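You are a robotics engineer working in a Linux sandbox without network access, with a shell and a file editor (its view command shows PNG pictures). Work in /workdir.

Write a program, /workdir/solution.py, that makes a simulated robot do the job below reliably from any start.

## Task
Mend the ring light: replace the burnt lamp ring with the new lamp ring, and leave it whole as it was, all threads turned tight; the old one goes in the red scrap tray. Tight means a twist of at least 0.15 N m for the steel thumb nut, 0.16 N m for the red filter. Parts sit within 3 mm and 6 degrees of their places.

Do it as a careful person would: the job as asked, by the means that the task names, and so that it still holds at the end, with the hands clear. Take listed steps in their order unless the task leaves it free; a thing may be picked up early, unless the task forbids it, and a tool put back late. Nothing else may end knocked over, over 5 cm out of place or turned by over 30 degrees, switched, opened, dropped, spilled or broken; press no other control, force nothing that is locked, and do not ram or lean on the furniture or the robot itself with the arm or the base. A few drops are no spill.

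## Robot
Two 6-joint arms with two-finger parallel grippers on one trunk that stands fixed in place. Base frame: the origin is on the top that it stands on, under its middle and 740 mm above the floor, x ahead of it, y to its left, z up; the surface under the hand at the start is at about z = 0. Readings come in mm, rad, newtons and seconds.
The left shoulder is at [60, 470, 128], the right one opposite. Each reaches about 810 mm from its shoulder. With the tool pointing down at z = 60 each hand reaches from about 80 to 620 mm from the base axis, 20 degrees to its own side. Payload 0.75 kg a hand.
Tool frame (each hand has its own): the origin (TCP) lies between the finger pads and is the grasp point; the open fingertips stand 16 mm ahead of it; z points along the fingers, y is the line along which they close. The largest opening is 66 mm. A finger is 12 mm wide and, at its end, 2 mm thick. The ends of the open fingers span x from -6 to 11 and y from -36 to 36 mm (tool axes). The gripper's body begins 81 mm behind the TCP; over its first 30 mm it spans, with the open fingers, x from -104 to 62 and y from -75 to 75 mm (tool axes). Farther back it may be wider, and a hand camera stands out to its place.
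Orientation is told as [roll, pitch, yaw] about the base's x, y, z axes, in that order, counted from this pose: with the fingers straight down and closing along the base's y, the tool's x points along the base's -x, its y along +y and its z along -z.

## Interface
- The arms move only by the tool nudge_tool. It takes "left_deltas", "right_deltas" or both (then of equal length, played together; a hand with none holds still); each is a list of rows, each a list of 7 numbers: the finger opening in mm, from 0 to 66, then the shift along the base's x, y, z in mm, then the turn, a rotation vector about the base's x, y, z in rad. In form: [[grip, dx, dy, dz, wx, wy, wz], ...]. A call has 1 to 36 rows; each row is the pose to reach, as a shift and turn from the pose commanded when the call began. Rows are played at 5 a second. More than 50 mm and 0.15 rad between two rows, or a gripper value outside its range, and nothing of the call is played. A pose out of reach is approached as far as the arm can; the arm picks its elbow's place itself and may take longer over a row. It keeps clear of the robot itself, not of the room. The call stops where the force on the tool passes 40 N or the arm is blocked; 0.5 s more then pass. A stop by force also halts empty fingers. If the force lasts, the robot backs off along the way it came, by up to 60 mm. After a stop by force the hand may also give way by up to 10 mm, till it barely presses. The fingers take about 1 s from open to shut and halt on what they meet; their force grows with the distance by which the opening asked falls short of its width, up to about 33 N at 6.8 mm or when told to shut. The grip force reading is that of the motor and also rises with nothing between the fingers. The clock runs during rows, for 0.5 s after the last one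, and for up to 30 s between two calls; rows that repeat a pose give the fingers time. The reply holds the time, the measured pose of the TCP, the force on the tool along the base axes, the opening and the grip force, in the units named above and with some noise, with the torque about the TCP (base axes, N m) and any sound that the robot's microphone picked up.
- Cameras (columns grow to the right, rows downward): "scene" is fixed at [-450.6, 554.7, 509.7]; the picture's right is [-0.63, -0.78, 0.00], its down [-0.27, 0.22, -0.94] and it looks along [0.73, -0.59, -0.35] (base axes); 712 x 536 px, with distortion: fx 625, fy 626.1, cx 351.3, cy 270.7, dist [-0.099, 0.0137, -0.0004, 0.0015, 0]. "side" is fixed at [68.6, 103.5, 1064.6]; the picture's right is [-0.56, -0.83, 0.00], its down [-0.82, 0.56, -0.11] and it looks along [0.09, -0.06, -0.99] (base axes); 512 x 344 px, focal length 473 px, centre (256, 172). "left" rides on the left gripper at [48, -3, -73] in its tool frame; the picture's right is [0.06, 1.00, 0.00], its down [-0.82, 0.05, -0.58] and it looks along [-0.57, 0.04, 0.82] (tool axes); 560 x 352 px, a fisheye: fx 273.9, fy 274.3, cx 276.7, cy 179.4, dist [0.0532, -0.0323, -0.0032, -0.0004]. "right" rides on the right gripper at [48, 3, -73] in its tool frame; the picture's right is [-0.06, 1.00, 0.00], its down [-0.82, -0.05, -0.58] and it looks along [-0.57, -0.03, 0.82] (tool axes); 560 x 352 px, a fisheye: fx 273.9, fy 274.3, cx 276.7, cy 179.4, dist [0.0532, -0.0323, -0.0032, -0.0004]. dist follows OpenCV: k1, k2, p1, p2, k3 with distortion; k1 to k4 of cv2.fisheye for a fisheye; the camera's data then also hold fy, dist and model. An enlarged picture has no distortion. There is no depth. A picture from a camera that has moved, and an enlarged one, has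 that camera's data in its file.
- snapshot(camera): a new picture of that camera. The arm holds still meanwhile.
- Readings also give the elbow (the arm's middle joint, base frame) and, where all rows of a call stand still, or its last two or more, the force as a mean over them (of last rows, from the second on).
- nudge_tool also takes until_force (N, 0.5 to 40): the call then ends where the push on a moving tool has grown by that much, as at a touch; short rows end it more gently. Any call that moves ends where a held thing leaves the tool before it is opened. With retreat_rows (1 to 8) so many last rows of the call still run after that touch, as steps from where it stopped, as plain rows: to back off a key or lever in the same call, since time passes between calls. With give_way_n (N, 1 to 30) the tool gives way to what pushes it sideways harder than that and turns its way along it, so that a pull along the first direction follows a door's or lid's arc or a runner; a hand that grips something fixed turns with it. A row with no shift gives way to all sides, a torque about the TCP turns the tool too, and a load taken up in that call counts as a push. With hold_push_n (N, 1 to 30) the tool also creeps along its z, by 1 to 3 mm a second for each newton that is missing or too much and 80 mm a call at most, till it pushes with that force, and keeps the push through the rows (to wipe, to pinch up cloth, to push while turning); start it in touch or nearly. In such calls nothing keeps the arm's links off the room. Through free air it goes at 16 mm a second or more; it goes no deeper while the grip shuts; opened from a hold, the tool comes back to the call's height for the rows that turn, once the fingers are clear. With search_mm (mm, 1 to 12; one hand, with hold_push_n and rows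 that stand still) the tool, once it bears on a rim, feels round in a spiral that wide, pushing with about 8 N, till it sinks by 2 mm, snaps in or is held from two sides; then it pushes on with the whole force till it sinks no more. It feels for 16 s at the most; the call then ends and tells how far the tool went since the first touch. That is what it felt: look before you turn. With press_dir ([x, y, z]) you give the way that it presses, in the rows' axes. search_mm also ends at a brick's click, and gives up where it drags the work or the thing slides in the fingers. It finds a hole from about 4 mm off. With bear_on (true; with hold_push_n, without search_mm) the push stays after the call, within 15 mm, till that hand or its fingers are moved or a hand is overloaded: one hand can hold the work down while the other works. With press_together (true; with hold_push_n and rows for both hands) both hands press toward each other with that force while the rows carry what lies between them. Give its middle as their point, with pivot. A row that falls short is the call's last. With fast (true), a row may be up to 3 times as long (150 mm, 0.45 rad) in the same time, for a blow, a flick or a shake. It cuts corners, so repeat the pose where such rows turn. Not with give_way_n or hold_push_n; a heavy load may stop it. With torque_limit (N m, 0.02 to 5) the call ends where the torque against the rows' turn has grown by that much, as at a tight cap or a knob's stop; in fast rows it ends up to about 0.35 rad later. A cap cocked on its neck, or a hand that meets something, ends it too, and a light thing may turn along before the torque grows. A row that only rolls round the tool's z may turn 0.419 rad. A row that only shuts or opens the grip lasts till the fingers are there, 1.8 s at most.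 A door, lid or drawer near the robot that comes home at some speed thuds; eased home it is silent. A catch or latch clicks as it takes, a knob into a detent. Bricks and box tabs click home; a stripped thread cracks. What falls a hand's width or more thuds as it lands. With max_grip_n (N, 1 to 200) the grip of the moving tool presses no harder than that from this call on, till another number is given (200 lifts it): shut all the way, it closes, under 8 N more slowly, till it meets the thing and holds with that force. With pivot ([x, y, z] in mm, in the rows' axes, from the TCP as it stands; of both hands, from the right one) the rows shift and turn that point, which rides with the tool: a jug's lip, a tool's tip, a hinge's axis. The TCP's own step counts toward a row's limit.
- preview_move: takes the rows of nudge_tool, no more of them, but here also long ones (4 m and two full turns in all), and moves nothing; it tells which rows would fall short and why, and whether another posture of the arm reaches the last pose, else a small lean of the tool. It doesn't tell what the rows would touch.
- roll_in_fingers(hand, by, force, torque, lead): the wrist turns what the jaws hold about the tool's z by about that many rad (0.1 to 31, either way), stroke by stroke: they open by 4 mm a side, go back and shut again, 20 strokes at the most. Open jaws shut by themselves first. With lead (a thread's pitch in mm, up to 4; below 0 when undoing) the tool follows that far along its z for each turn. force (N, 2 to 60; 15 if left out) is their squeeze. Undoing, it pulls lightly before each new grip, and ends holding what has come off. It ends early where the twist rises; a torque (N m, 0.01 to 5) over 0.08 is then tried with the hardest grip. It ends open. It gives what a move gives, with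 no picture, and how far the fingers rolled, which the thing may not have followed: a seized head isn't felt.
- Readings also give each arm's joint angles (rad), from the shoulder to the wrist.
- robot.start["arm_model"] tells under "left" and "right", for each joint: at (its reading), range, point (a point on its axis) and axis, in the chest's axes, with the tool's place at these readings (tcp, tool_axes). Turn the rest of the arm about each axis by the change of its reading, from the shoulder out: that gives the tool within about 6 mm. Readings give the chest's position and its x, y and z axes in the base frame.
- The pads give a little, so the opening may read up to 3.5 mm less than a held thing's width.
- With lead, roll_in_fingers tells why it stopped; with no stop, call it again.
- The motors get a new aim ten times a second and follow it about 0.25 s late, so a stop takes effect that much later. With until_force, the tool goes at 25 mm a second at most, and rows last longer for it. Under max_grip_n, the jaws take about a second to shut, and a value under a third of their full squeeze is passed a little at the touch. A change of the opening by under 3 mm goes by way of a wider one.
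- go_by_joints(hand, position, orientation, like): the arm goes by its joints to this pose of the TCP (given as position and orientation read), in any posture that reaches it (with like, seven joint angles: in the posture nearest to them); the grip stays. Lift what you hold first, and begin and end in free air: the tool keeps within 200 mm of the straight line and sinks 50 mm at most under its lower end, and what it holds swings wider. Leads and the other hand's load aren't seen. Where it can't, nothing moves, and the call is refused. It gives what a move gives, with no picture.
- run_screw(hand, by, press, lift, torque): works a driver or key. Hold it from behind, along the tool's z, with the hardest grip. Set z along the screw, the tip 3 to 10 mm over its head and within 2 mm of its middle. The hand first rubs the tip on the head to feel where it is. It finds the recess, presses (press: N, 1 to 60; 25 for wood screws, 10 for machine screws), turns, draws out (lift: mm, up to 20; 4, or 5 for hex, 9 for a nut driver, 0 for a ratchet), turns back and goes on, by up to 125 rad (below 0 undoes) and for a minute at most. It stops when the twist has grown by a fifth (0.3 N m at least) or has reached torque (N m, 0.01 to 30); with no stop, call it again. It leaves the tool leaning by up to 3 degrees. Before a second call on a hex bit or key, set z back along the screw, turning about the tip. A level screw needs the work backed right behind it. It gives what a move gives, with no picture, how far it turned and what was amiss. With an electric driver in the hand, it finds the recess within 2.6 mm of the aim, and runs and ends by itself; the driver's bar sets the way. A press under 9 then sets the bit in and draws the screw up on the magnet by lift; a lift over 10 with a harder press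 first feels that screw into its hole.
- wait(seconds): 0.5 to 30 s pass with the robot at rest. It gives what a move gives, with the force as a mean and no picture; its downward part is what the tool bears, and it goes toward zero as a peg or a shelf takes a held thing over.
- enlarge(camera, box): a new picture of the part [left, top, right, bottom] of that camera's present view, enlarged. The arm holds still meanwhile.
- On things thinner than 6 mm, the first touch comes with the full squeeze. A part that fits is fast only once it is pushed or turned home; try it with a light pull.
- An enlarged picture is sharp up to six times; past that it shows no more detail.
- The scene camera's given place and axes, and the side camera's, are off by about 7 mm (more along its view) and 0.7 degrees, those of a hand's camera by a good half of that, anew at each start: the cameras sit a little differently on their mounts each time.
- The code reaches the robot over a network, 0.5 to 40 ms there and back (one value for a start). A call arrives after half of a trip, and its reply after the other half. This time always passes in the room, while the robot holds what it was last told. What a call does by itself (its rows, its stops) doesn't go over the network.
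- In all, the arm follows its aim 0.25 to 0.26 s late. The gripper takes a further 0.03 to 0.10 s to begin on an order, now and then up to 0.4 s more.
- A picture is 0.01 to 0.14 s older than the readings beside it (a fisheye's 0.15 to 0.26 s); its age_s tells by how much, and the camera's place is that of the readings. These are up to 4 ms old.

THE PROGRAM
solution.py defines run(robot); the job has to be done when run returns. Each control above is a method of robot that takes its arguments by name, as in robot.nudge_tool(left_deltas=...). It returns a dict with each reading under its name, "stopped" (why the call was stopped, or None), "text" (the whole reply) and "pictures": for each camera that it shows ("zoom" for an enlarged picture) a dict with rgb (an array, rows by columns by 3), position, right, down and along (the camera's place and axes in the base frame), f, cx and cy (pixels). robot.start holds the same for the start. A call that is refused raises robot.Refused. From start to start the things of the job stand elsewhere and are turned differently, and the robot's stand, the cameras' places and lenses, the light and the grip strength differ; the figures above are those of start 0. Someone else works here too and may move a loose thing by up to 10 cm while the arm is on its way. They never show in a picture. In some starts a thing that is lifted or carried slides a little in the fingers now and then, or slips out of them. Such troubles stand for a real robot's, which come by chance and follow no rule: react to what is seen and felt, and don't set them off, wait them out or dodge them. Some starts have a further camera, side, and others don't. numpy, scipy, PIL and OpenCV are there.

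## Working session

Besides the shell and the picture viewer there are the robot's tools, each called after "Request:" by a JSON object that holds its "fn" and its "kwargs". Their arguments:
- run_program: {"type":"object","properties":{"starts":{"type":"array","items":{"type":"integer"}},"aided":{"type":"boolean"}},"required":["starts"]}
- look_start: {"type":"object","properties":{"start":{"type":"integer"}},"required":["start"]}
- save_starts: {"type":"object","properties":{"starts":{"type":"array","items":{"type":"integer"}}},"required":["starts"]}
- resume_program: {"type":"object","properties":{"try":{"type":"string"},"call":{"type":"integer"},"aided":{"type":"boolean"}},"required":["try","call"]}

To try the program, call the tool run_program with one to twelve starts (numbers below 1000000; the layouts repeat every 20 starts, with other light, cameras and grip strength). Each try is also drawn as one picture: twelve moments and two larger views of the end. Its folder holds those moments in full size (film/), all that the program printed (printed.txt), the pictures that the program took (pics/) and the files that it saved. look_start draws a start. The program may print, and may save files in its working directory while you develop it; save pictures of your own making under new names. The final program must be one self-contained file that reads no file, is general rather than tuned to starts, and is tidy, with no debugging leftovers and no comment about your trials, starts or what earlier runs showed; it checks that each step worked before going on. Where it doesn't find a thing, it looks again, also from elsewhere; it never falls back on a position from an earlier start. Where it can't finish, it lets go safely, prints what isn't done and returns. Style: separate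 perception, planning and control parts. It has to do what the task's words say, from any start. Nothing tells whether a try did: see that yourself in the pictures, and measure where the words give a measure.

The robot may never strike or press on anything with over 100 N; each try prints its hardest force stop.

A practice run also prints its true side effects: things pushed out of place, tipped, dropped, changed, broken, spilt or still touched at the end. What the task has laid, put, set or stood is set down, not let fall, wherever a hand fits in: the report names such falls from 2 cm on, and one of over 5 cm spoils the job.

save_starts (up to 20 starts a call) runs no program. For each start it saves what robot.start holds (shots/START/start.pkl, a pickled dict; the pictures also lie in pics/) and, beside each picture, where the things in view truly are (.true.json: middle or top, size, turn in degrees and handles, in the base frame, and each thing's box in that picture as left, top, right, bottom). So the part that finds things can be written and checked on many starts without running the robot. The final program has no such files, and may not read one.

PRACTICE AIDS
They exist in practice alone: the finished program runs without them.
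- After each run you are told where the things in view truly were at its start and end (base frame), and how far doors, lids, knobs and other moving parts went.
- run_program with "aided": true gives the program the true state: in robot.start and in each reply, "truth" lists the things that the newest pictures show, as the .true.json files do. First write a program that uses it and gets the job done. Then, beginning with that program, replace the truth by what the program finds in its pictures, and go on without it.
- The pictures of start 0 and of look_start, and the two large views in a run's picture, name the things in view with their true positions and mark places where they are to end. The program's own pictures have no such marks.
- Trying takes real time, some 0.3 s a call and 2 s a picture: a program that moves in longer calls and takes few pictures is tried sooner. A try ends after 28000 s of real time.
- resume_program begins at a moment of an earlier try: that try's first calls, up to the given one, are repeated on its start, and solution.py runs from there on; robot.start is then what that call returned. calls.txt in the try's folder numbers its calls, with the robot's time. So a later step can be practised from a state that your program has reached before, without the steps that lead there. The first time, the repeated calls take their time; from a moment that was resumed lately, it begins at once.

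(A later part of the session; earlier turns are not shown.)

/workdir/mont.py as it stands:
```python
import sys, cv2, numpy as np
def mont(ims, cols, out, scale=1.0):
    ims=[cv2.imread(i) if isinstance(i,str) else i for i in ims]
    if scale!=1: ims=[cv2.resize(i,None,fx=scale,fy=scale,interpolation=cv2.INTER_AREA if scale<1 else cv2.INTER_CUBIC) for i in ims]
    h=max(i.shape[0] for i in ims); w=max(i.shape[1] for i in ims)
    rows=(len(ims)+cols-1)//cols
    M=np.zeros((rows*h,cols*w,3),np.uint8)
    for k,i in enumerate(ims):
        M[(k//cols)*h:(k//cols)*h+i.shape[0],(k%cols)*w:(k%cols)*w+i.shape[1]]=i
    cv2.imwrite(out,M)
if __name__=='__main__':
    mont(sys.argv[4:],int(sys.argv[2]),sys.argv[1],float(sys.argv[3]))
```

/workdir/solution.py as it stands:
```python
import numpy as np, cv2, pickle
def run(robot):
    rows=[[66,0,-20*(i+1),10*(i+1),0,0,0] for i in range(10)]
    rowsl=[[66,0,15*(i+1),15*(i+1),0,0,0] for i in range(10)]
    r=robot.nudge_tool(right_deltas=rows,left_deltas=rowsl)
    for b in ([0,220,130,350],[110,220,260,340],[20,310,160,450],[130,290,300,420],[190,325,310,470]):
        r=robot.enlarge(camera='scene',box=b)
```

View /workdir/v/a.png

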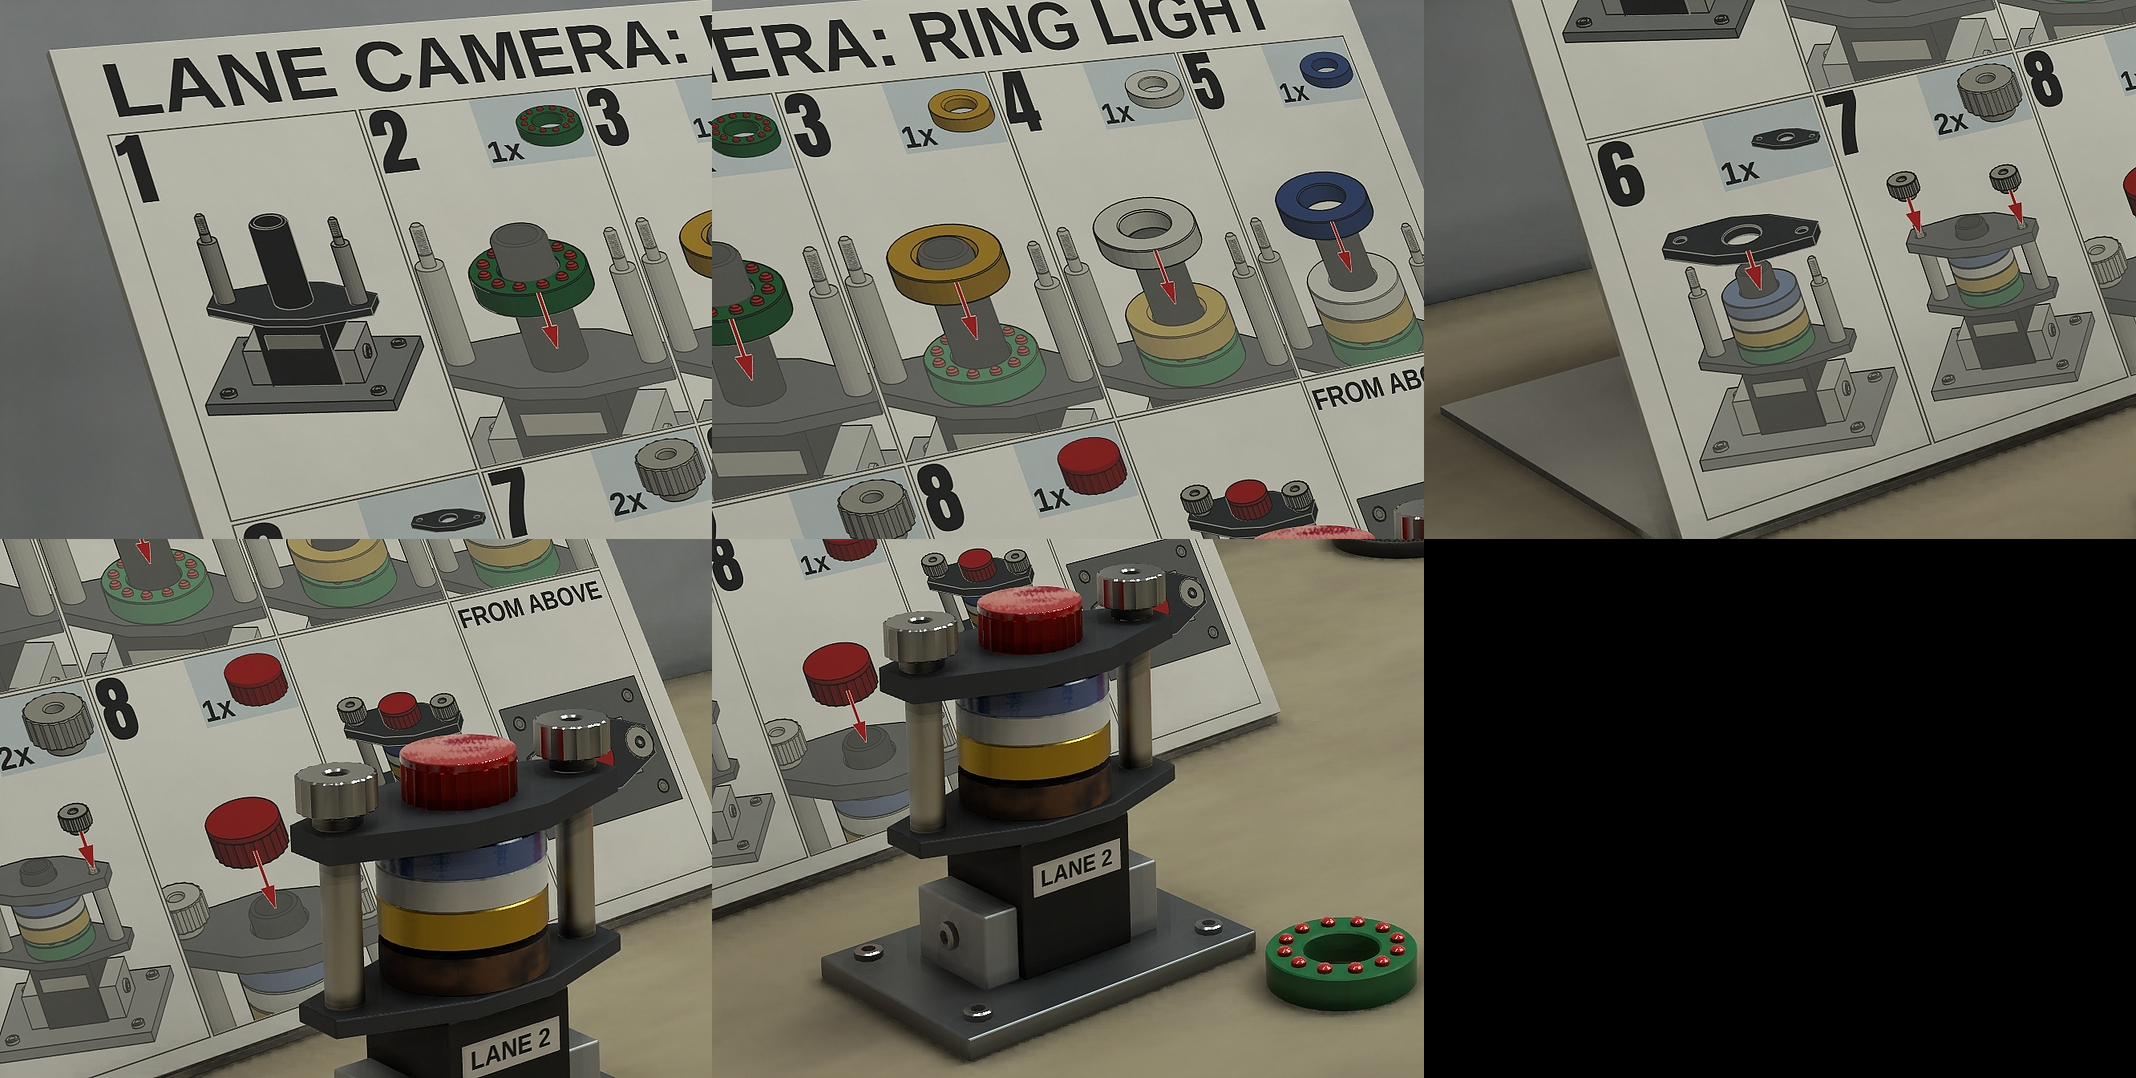

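```bash
cd /workdir; mkdir -p dev; cat > dev/g.py <<'E'
import numpy as np, cv2, json
from scipy.spatial.transform import Rotation as Ro
from scipy.optimize import least_squares
class Cam:
    def __init__(s,d):
        s.d=d; s.p=np.array(d['position'],float)
        R=np.array([d['right'],d['down'],d['along']],float).T
        u,_,vt=np.linalg.svd(R); s.R=u@vt
        s.f=d['f']; s.fy=d.get('fy',d['f']); s.cx=d['cx']; s.cy=d['cy']; s.model=d.get('model'); s.k=d.get('dist')
    def proj(s,P,R=None,p=None):
        R=s.R if R is None else R; p=s.p if p is None else p
        Q=(np.atleast_2d(P)-p)@R
        if s.model=='fisheye':
            r=np.hypot(Q[:,0],Q[:,1]); t=np.arctan2(r,Q[:,2]); k=s.k
            td=t*(1+k[0]*t**2+k[1]*t**4+k[2]*t**6+k[3]*t**8); x=Q[:,:2]*(td/np.maximum(r,1e-9))[:,None]
        else:
            x=Q[:,:2]/Q[:,2:]
        return x*[s.f,s.fy]+[s.cx,s.cy]
    def ray(s,uv,R=None):
        R=s.R if R is None else R
        x=(np.atleast_2d(uv)-[s.cx,s.cy])/[s.f,s.fy]
        return np.c_[x,np.ones(len(x))]@R.T
def load(p): return cv2.imread(p+'.png'),Cam(json.load(open(p+'.json')))
E
cat > dev/dims0.py <<'E'
from g import *
# hand labelled points
A='../runs/002_start0/pics/'; B='../runs/003_start6/pics/'
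import glob
zs=sorted(glob.glob(B+'*zoom.png'))
views={
 A+'001_zoom':dict(nl=(256,133),nr=(454,70),f=(359,106),p1=(170,411),p2=(301,516),p3=(565,402),b2=(301,529),s1=(211,404),s2=(309,480),s3=(523,393),c1=(220,168),c2=(250,185),c3=(493,110),c4=(358,165),l1=(228,311),l2=(257,333),l3=(493,246)),
 A+'012_zoom':dict(nl=(1819-1424,1041-560),nr=(1522-1424,1012-560),f=(1673-1424,1018-560),p2=(1833-1424,694-560),p3=(1567-1424,665-560),s2=(1804-1424,717-560),s3=(1591-1424,693-560),c2=(1851-1424,974-560),c3=(1503-1424,940-560),l2=(1819-1424,845-560),l3=(1553-1424,815-560)),
 A+'009_zoom':dict(nl=(408,1109-560),nr=(122,1084-560),p2=(425,856-560),p3=(149,827-560),s2=(395,881-560),s3=(174,857-560),c2=(439,1060-560),c3=(102,1028-560)),
 zs[4][:-4]:dict(nl=(920-712,621-539),nr=(1132-712,573-539),f=(1030-712,602-539),p1=(822-712,957-539),p2=(968-712,1044-539),p3=(1255-712,931-539),b2=(968-712,1062-539),s1=(868-712,948-539),s2=(977-712,1009-539),s3=(1209-712,923-539),c1=(880-712,665-539),c2=(912-712,679-539),l1=(888-712,827-539),l2=(919-712,843-539),l3=(1175-712,763-539)),
}
def pts(x):
    a,b,h,sa,sb,sh,ca,la,lb,lh=x[:10]
    return dict(nl=(0,43,133),nr=(0,-43,133),f=(0,0,131),p1=(a,b,h),p2=(-a,b,h),p3=(-a,-b,h),b2=(-a,b,0),s1=(sa,sb,sh),s2=(-sa,sb,sh),s3=(-sa,-sb,sh),c1=(ca,53,117),c2=(-ca,53,117),c3=(-ca,-53,117),l1=(la,lb,lh),l2=(-la,lb,lh),l3=(-la,-lb,lh))
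cams=[load(k)[1] for k in views]
def res(x):
    P=pts(x); r=[]
    for i,(k,v) in enumerate(views.items()):
        c=cams[i]; e=x[10+6*i:16+6*i]; R=Ro.from_rotvec(e[:3]).as_matrix()@c.R
        for n,uv in v.items():
            if n in P: r+=list(c.proj(np.array(P[n])+[260,80,0],R,c.p+e[3:])[0]-uv)
        r+=list(e[3:]/10)
    return np.array(r)
x0=np.r_[45,60,8,33,48,10,10,10,53,62,np.zeros(24)]
s=least_squares(res,x0); np.set_printoptions(precision=2,suppress=True)
print(s.x[:10]); 
for i in range(4): e=s.x[10+6*i:16+6*i]; print(np.degrees(e[:3]),e[3:])
print(s.fun.std())
E
cd dev; python3 dims0.py
```

```text
[44.72 59.76  6.32 33.53 48.33 10.    9.36  9.07 52.92 61.61]
[0.19 0.05 0.39] [ 5.5  -0.89 -2.95]
[-2.88  1.64  2.93] [-7.86 -5.32  2.16]
[-3.07  1.92  1.88] [-4.1  -2.14  2.57]
[ 0.46  0.4  -0.22] [-8.25 -8.26 13.48]
1.1233430517148681
```

```bash
cd /workdir; cat > dev/m0.py <<'E'
import numpy as np, cv2, pickle, math
from scipy.spatial.transform import Rotation as Ro
DOWN=np.diag([-1.,1,-1])
def rv(v): return Ro.from_rotvec(v).as_matrix()
def lg(R): return Ro.from_matrix(R).as_rotvec()
def yawR(a): return rv([0,0,a])@DOWN
class Arm:
    def __init__(s,robot,side):
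        s.robot=robot; s.side=side; s.take(robot.start); s.cp=s.p.copy(); s.cR=s.R.copy(); s.grip=66
    def take(s,r):
        s.r=r; s.p=np.array(r[s.side+'_position']); s.R=Ro.from_euler('xyz',r[s.side+'_orientation']).as_matrix()@DOWN
    def cmd(s,p,R,grip=None,step=25,hold=1,**k):
        if grip is not None: s.grip=grip
        d=np.array(p)-s.cp; w=lg(R@s.cR.T)
        n=max(1,math.ceil(np.linalg.norm(d)/step),math.ceil(np.linalg.norm(w)/0.14))
        rows=[[s.grip,*(d*(i+1)/n),*(w*(i+1)/n)] for i in range(n)]; rows+=[rows[-1]]*hold
        rows=[[float(x) for x in r] for r in rows]
        r=s.robot.nudge_tool(**{s.side+'_deltas':rows},**k); s.take(r); s.cp=np.array(p,float); s.cR=R
        return r
E
cat dev/m0.py > solution.py; cat >> solution.py <<'E'
def run(robot):
    L=Arm(robot,'left'); Rr=Arm(robot,'right'); log=[]
    c=np.array([t['centre'] for t in robot.start['truth'] if t['name']=='red filter'][0]); c[2]=0
    def shot(a,tag,box=[140,20,420,300]):
        r=robot.enlarge(camera=a.side,box=box)
        log.append(dict(tag=tag,side=a.side,pic=r['pictures']['zoom'],r={k:v for k,v in a.r.items() if k not in('pictures','text')},cp=a.cp,cR=a.cR))
    def scene(a,tag):
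        P=robot.start['pictures']['scene']; q=a.p+[0,0,30]-P['position']
        u=P['cx']+P['f']*q@P['right']/(q@P['along']); v=P['cy']+P['f']*q@P['down']/(q@P['along'])
        r=robot.enlarge(camera='scene',box=[int(u-70),int(v-55),int(u+70),int(v+55)])
        log.append(dict(tag=tag,side=a.side,pic=r['pictures']['zoom'],r={k:v for k,v in a.r.items() if k not in('pictures','text')}))
    Rr.cmd([300,-400,280],yawR(0))
    L.cmd([180,200,100],yawR(math.radians(-39)));scene(L,'sc')
    L.cmd([180,200,100],yawR(math.radians(-129)));scene(L,'sc')
    L.cmd([180,200,100],yawR(math.radians(-85)));scene(L,'sc')
    for g in (66,52,35,24,10,0):
        L.cmd([180,250,100],yawR(math.radians(-85)),grip=g,hold=5); shot(L,'f%d'%g)
    L.cmd([180,200,200],yawR(0),grip=66)
    for z in (200,165):
        for y in (0,45,90,0,-45,-90,-135,-180,-90):
            L.cmd(c+[0,0,z],yawR(math.radians(y))); shot(L,'L')
    for d in ([0,43,170],[0,-43,170],[-60,0,170],[-100,0,140],[0,100,140],[50,100,140],[0,60,200]):
        L.cmd(c+d,yawR(math.radians(-90 if d[1]>0 else 0))); shot(L,'L')
    L.cmd(c+[0,0,170],yawR(math.radians(-90)));shot(L,'s')
    for d in ([1,0,0],[2,0,0],[3,0,0],[4,0,0],[3,0,0],[2,0,0],[1,0,0],[0,0,0],[0,0,2],[0,0,4],[0,0,2],[0,0,0],[0,2,0],[0,4,0],[0,2,0],[0,0,0]):
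        L.cmd(c+[0,0,170]+d,yawR(math.radians(-90)));shot(L,'s')
    pickle.dump(log,open('log.pkl','wb'))
E
```

```text
(no output)
```

Request:
{"fn": "run_program", "kwargs": {"starts": [0], "aided": true}}

```text
start 0: the program ran to its end; ended at 98 s after 104 calls; force stops 0; side effects: none; picture: runs/004_start0/film.png
truly, at the start (base frame, mm): lamp ring middle [128.0, 112.0, 7.0], turned 10.0 degrees; reflector ring middle [260.0, 80.0, 82.0], turned -90.0 degrees; diffuser ring middle [260.0, 80.0, 93.0], turned -90.0 degrees; polariser ring middle [260.0, 80.0, 103.0], turned -90.0 degrees; lamp clamp middle [260.0, 80.0, 113.0], turned -90.0 degrees; steel thumb nut middle [260.0, 123.0, 125.0], turned -90.0 degrees; steel thumb nut middle [260.0, 37.0, 125.0], turned -90.0 degrees; red filter middle [260.0, 80.0, 124.0], turned -90.0 degrees; burnt lamp ring middle [260.0, 80.0, 69.0], turned -90.0 degrees; red scrap tray top [230.0, -220.0, 4.0], turned -90.0 degrees; ring light leaflet middle [505.0, 198.0, 133.0], turned -80.0 degrees; scrap tray middle [230.0, -220.0, 14.0], turned -90.0 degrees
truly, at the end (base frame, mm): lamp ring middle [128.0, 112.0, 7.0], turned 10.0 degrees; reflector ring middle [260.0, 80.0, 82.0], turned -90.0 degrees; diffuser ring middle [260.0, 80.0, 93.0], turned -90.0 degrees; polariser ring middle [260.0, 80.0, 103.0], turned -90.0 degrees; lamp clamp middle [260.0, 80.0, 113.0], turned -90.0 degrees; steel thumb nut middle [260.0, 123.0, 125.0], turned -90.0 degrees; steel thumb nut middle [260.0, 37.0, 125.0], turned -90.0 degrees; red filter middle [260.0, 80.0, 124.0], turned -90.0 degrees; burnt lamp ring middle [260.0, 80.0, 69.0], turned -90.0 degrees; red scrap tray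 top [230.0, -220.0, 4.0], turned -90.0 degrees; ring light leaflet middle [505.0, 198.0, 133.0], turned -80.0 degrees; scrap tray middle [230.0, -220.0, 14.0], turned -90.0 degrees; pen pot middle [600.0, -420.0, 49.0], turned -90.0 degrees
```

```bash
cd /workdir; D=$(ls -d runs/*start0|tail -1); ls $D; P=$D/pics; python3 mont.py v/a.png 3 0.9 $(ls $P/*zoom.png | head -9)
```

```text
calls.txt
film
film.png
log.pkl
pics
printed.txt
solution.py
```

View /workdir/v/a.png

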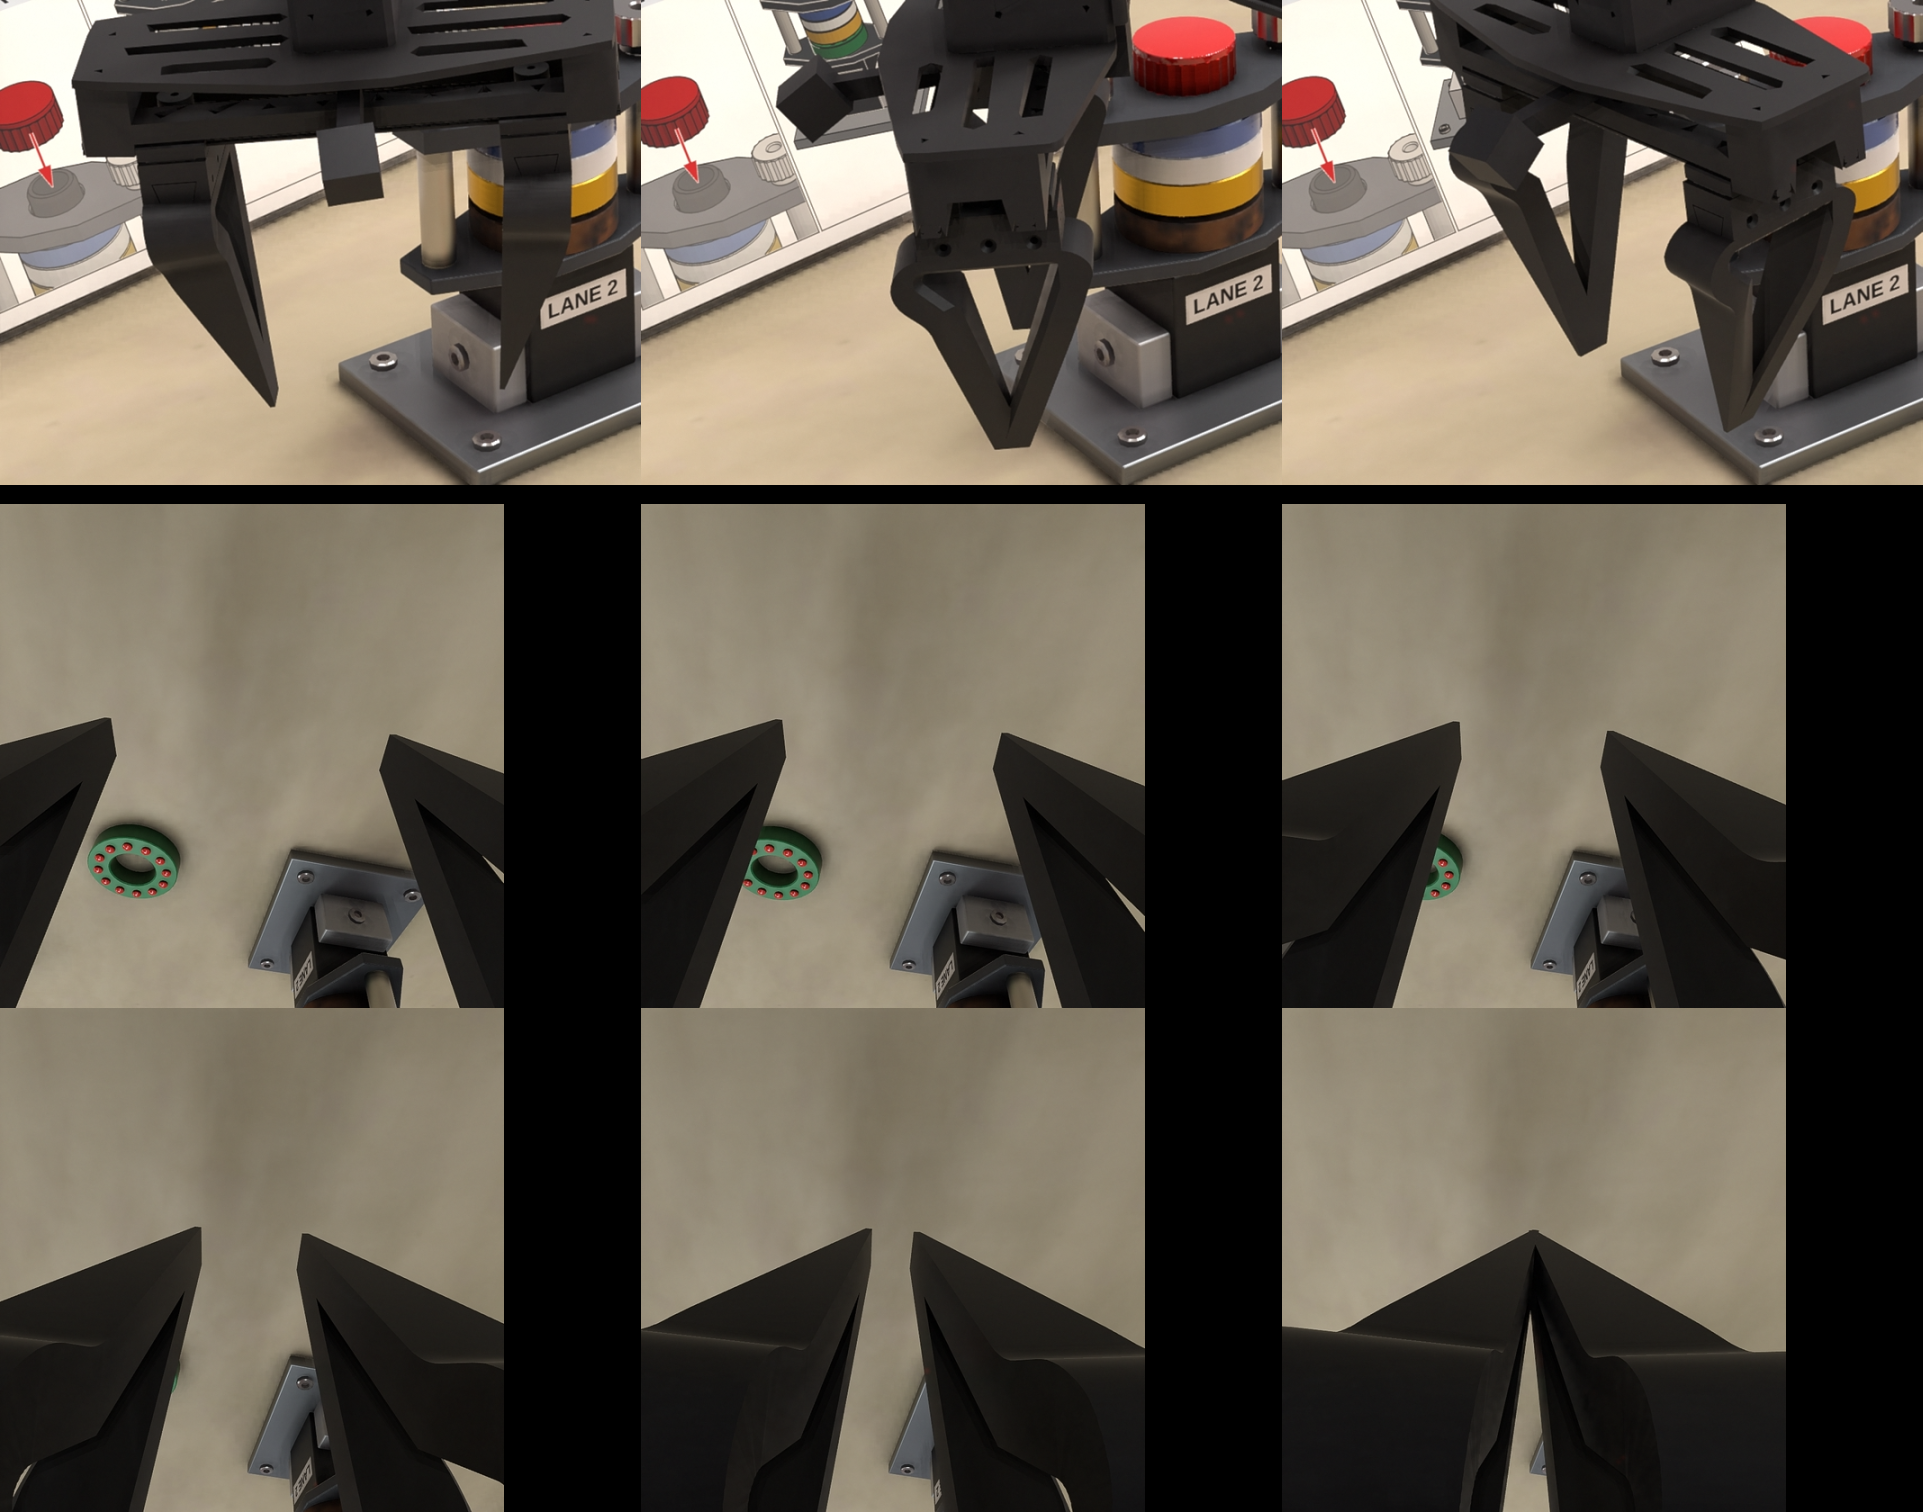

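```bash
cd /workdir; D=runs/004_start0; P=$D/pics; python3 mont.py v/a.png 4 0.85 $(ls $P/*zoom.png | sed -n '10p;11p;12p;14p;15p;19p;21p;23p;24p;28p;30p;33p')
```

```text
(no output)
```

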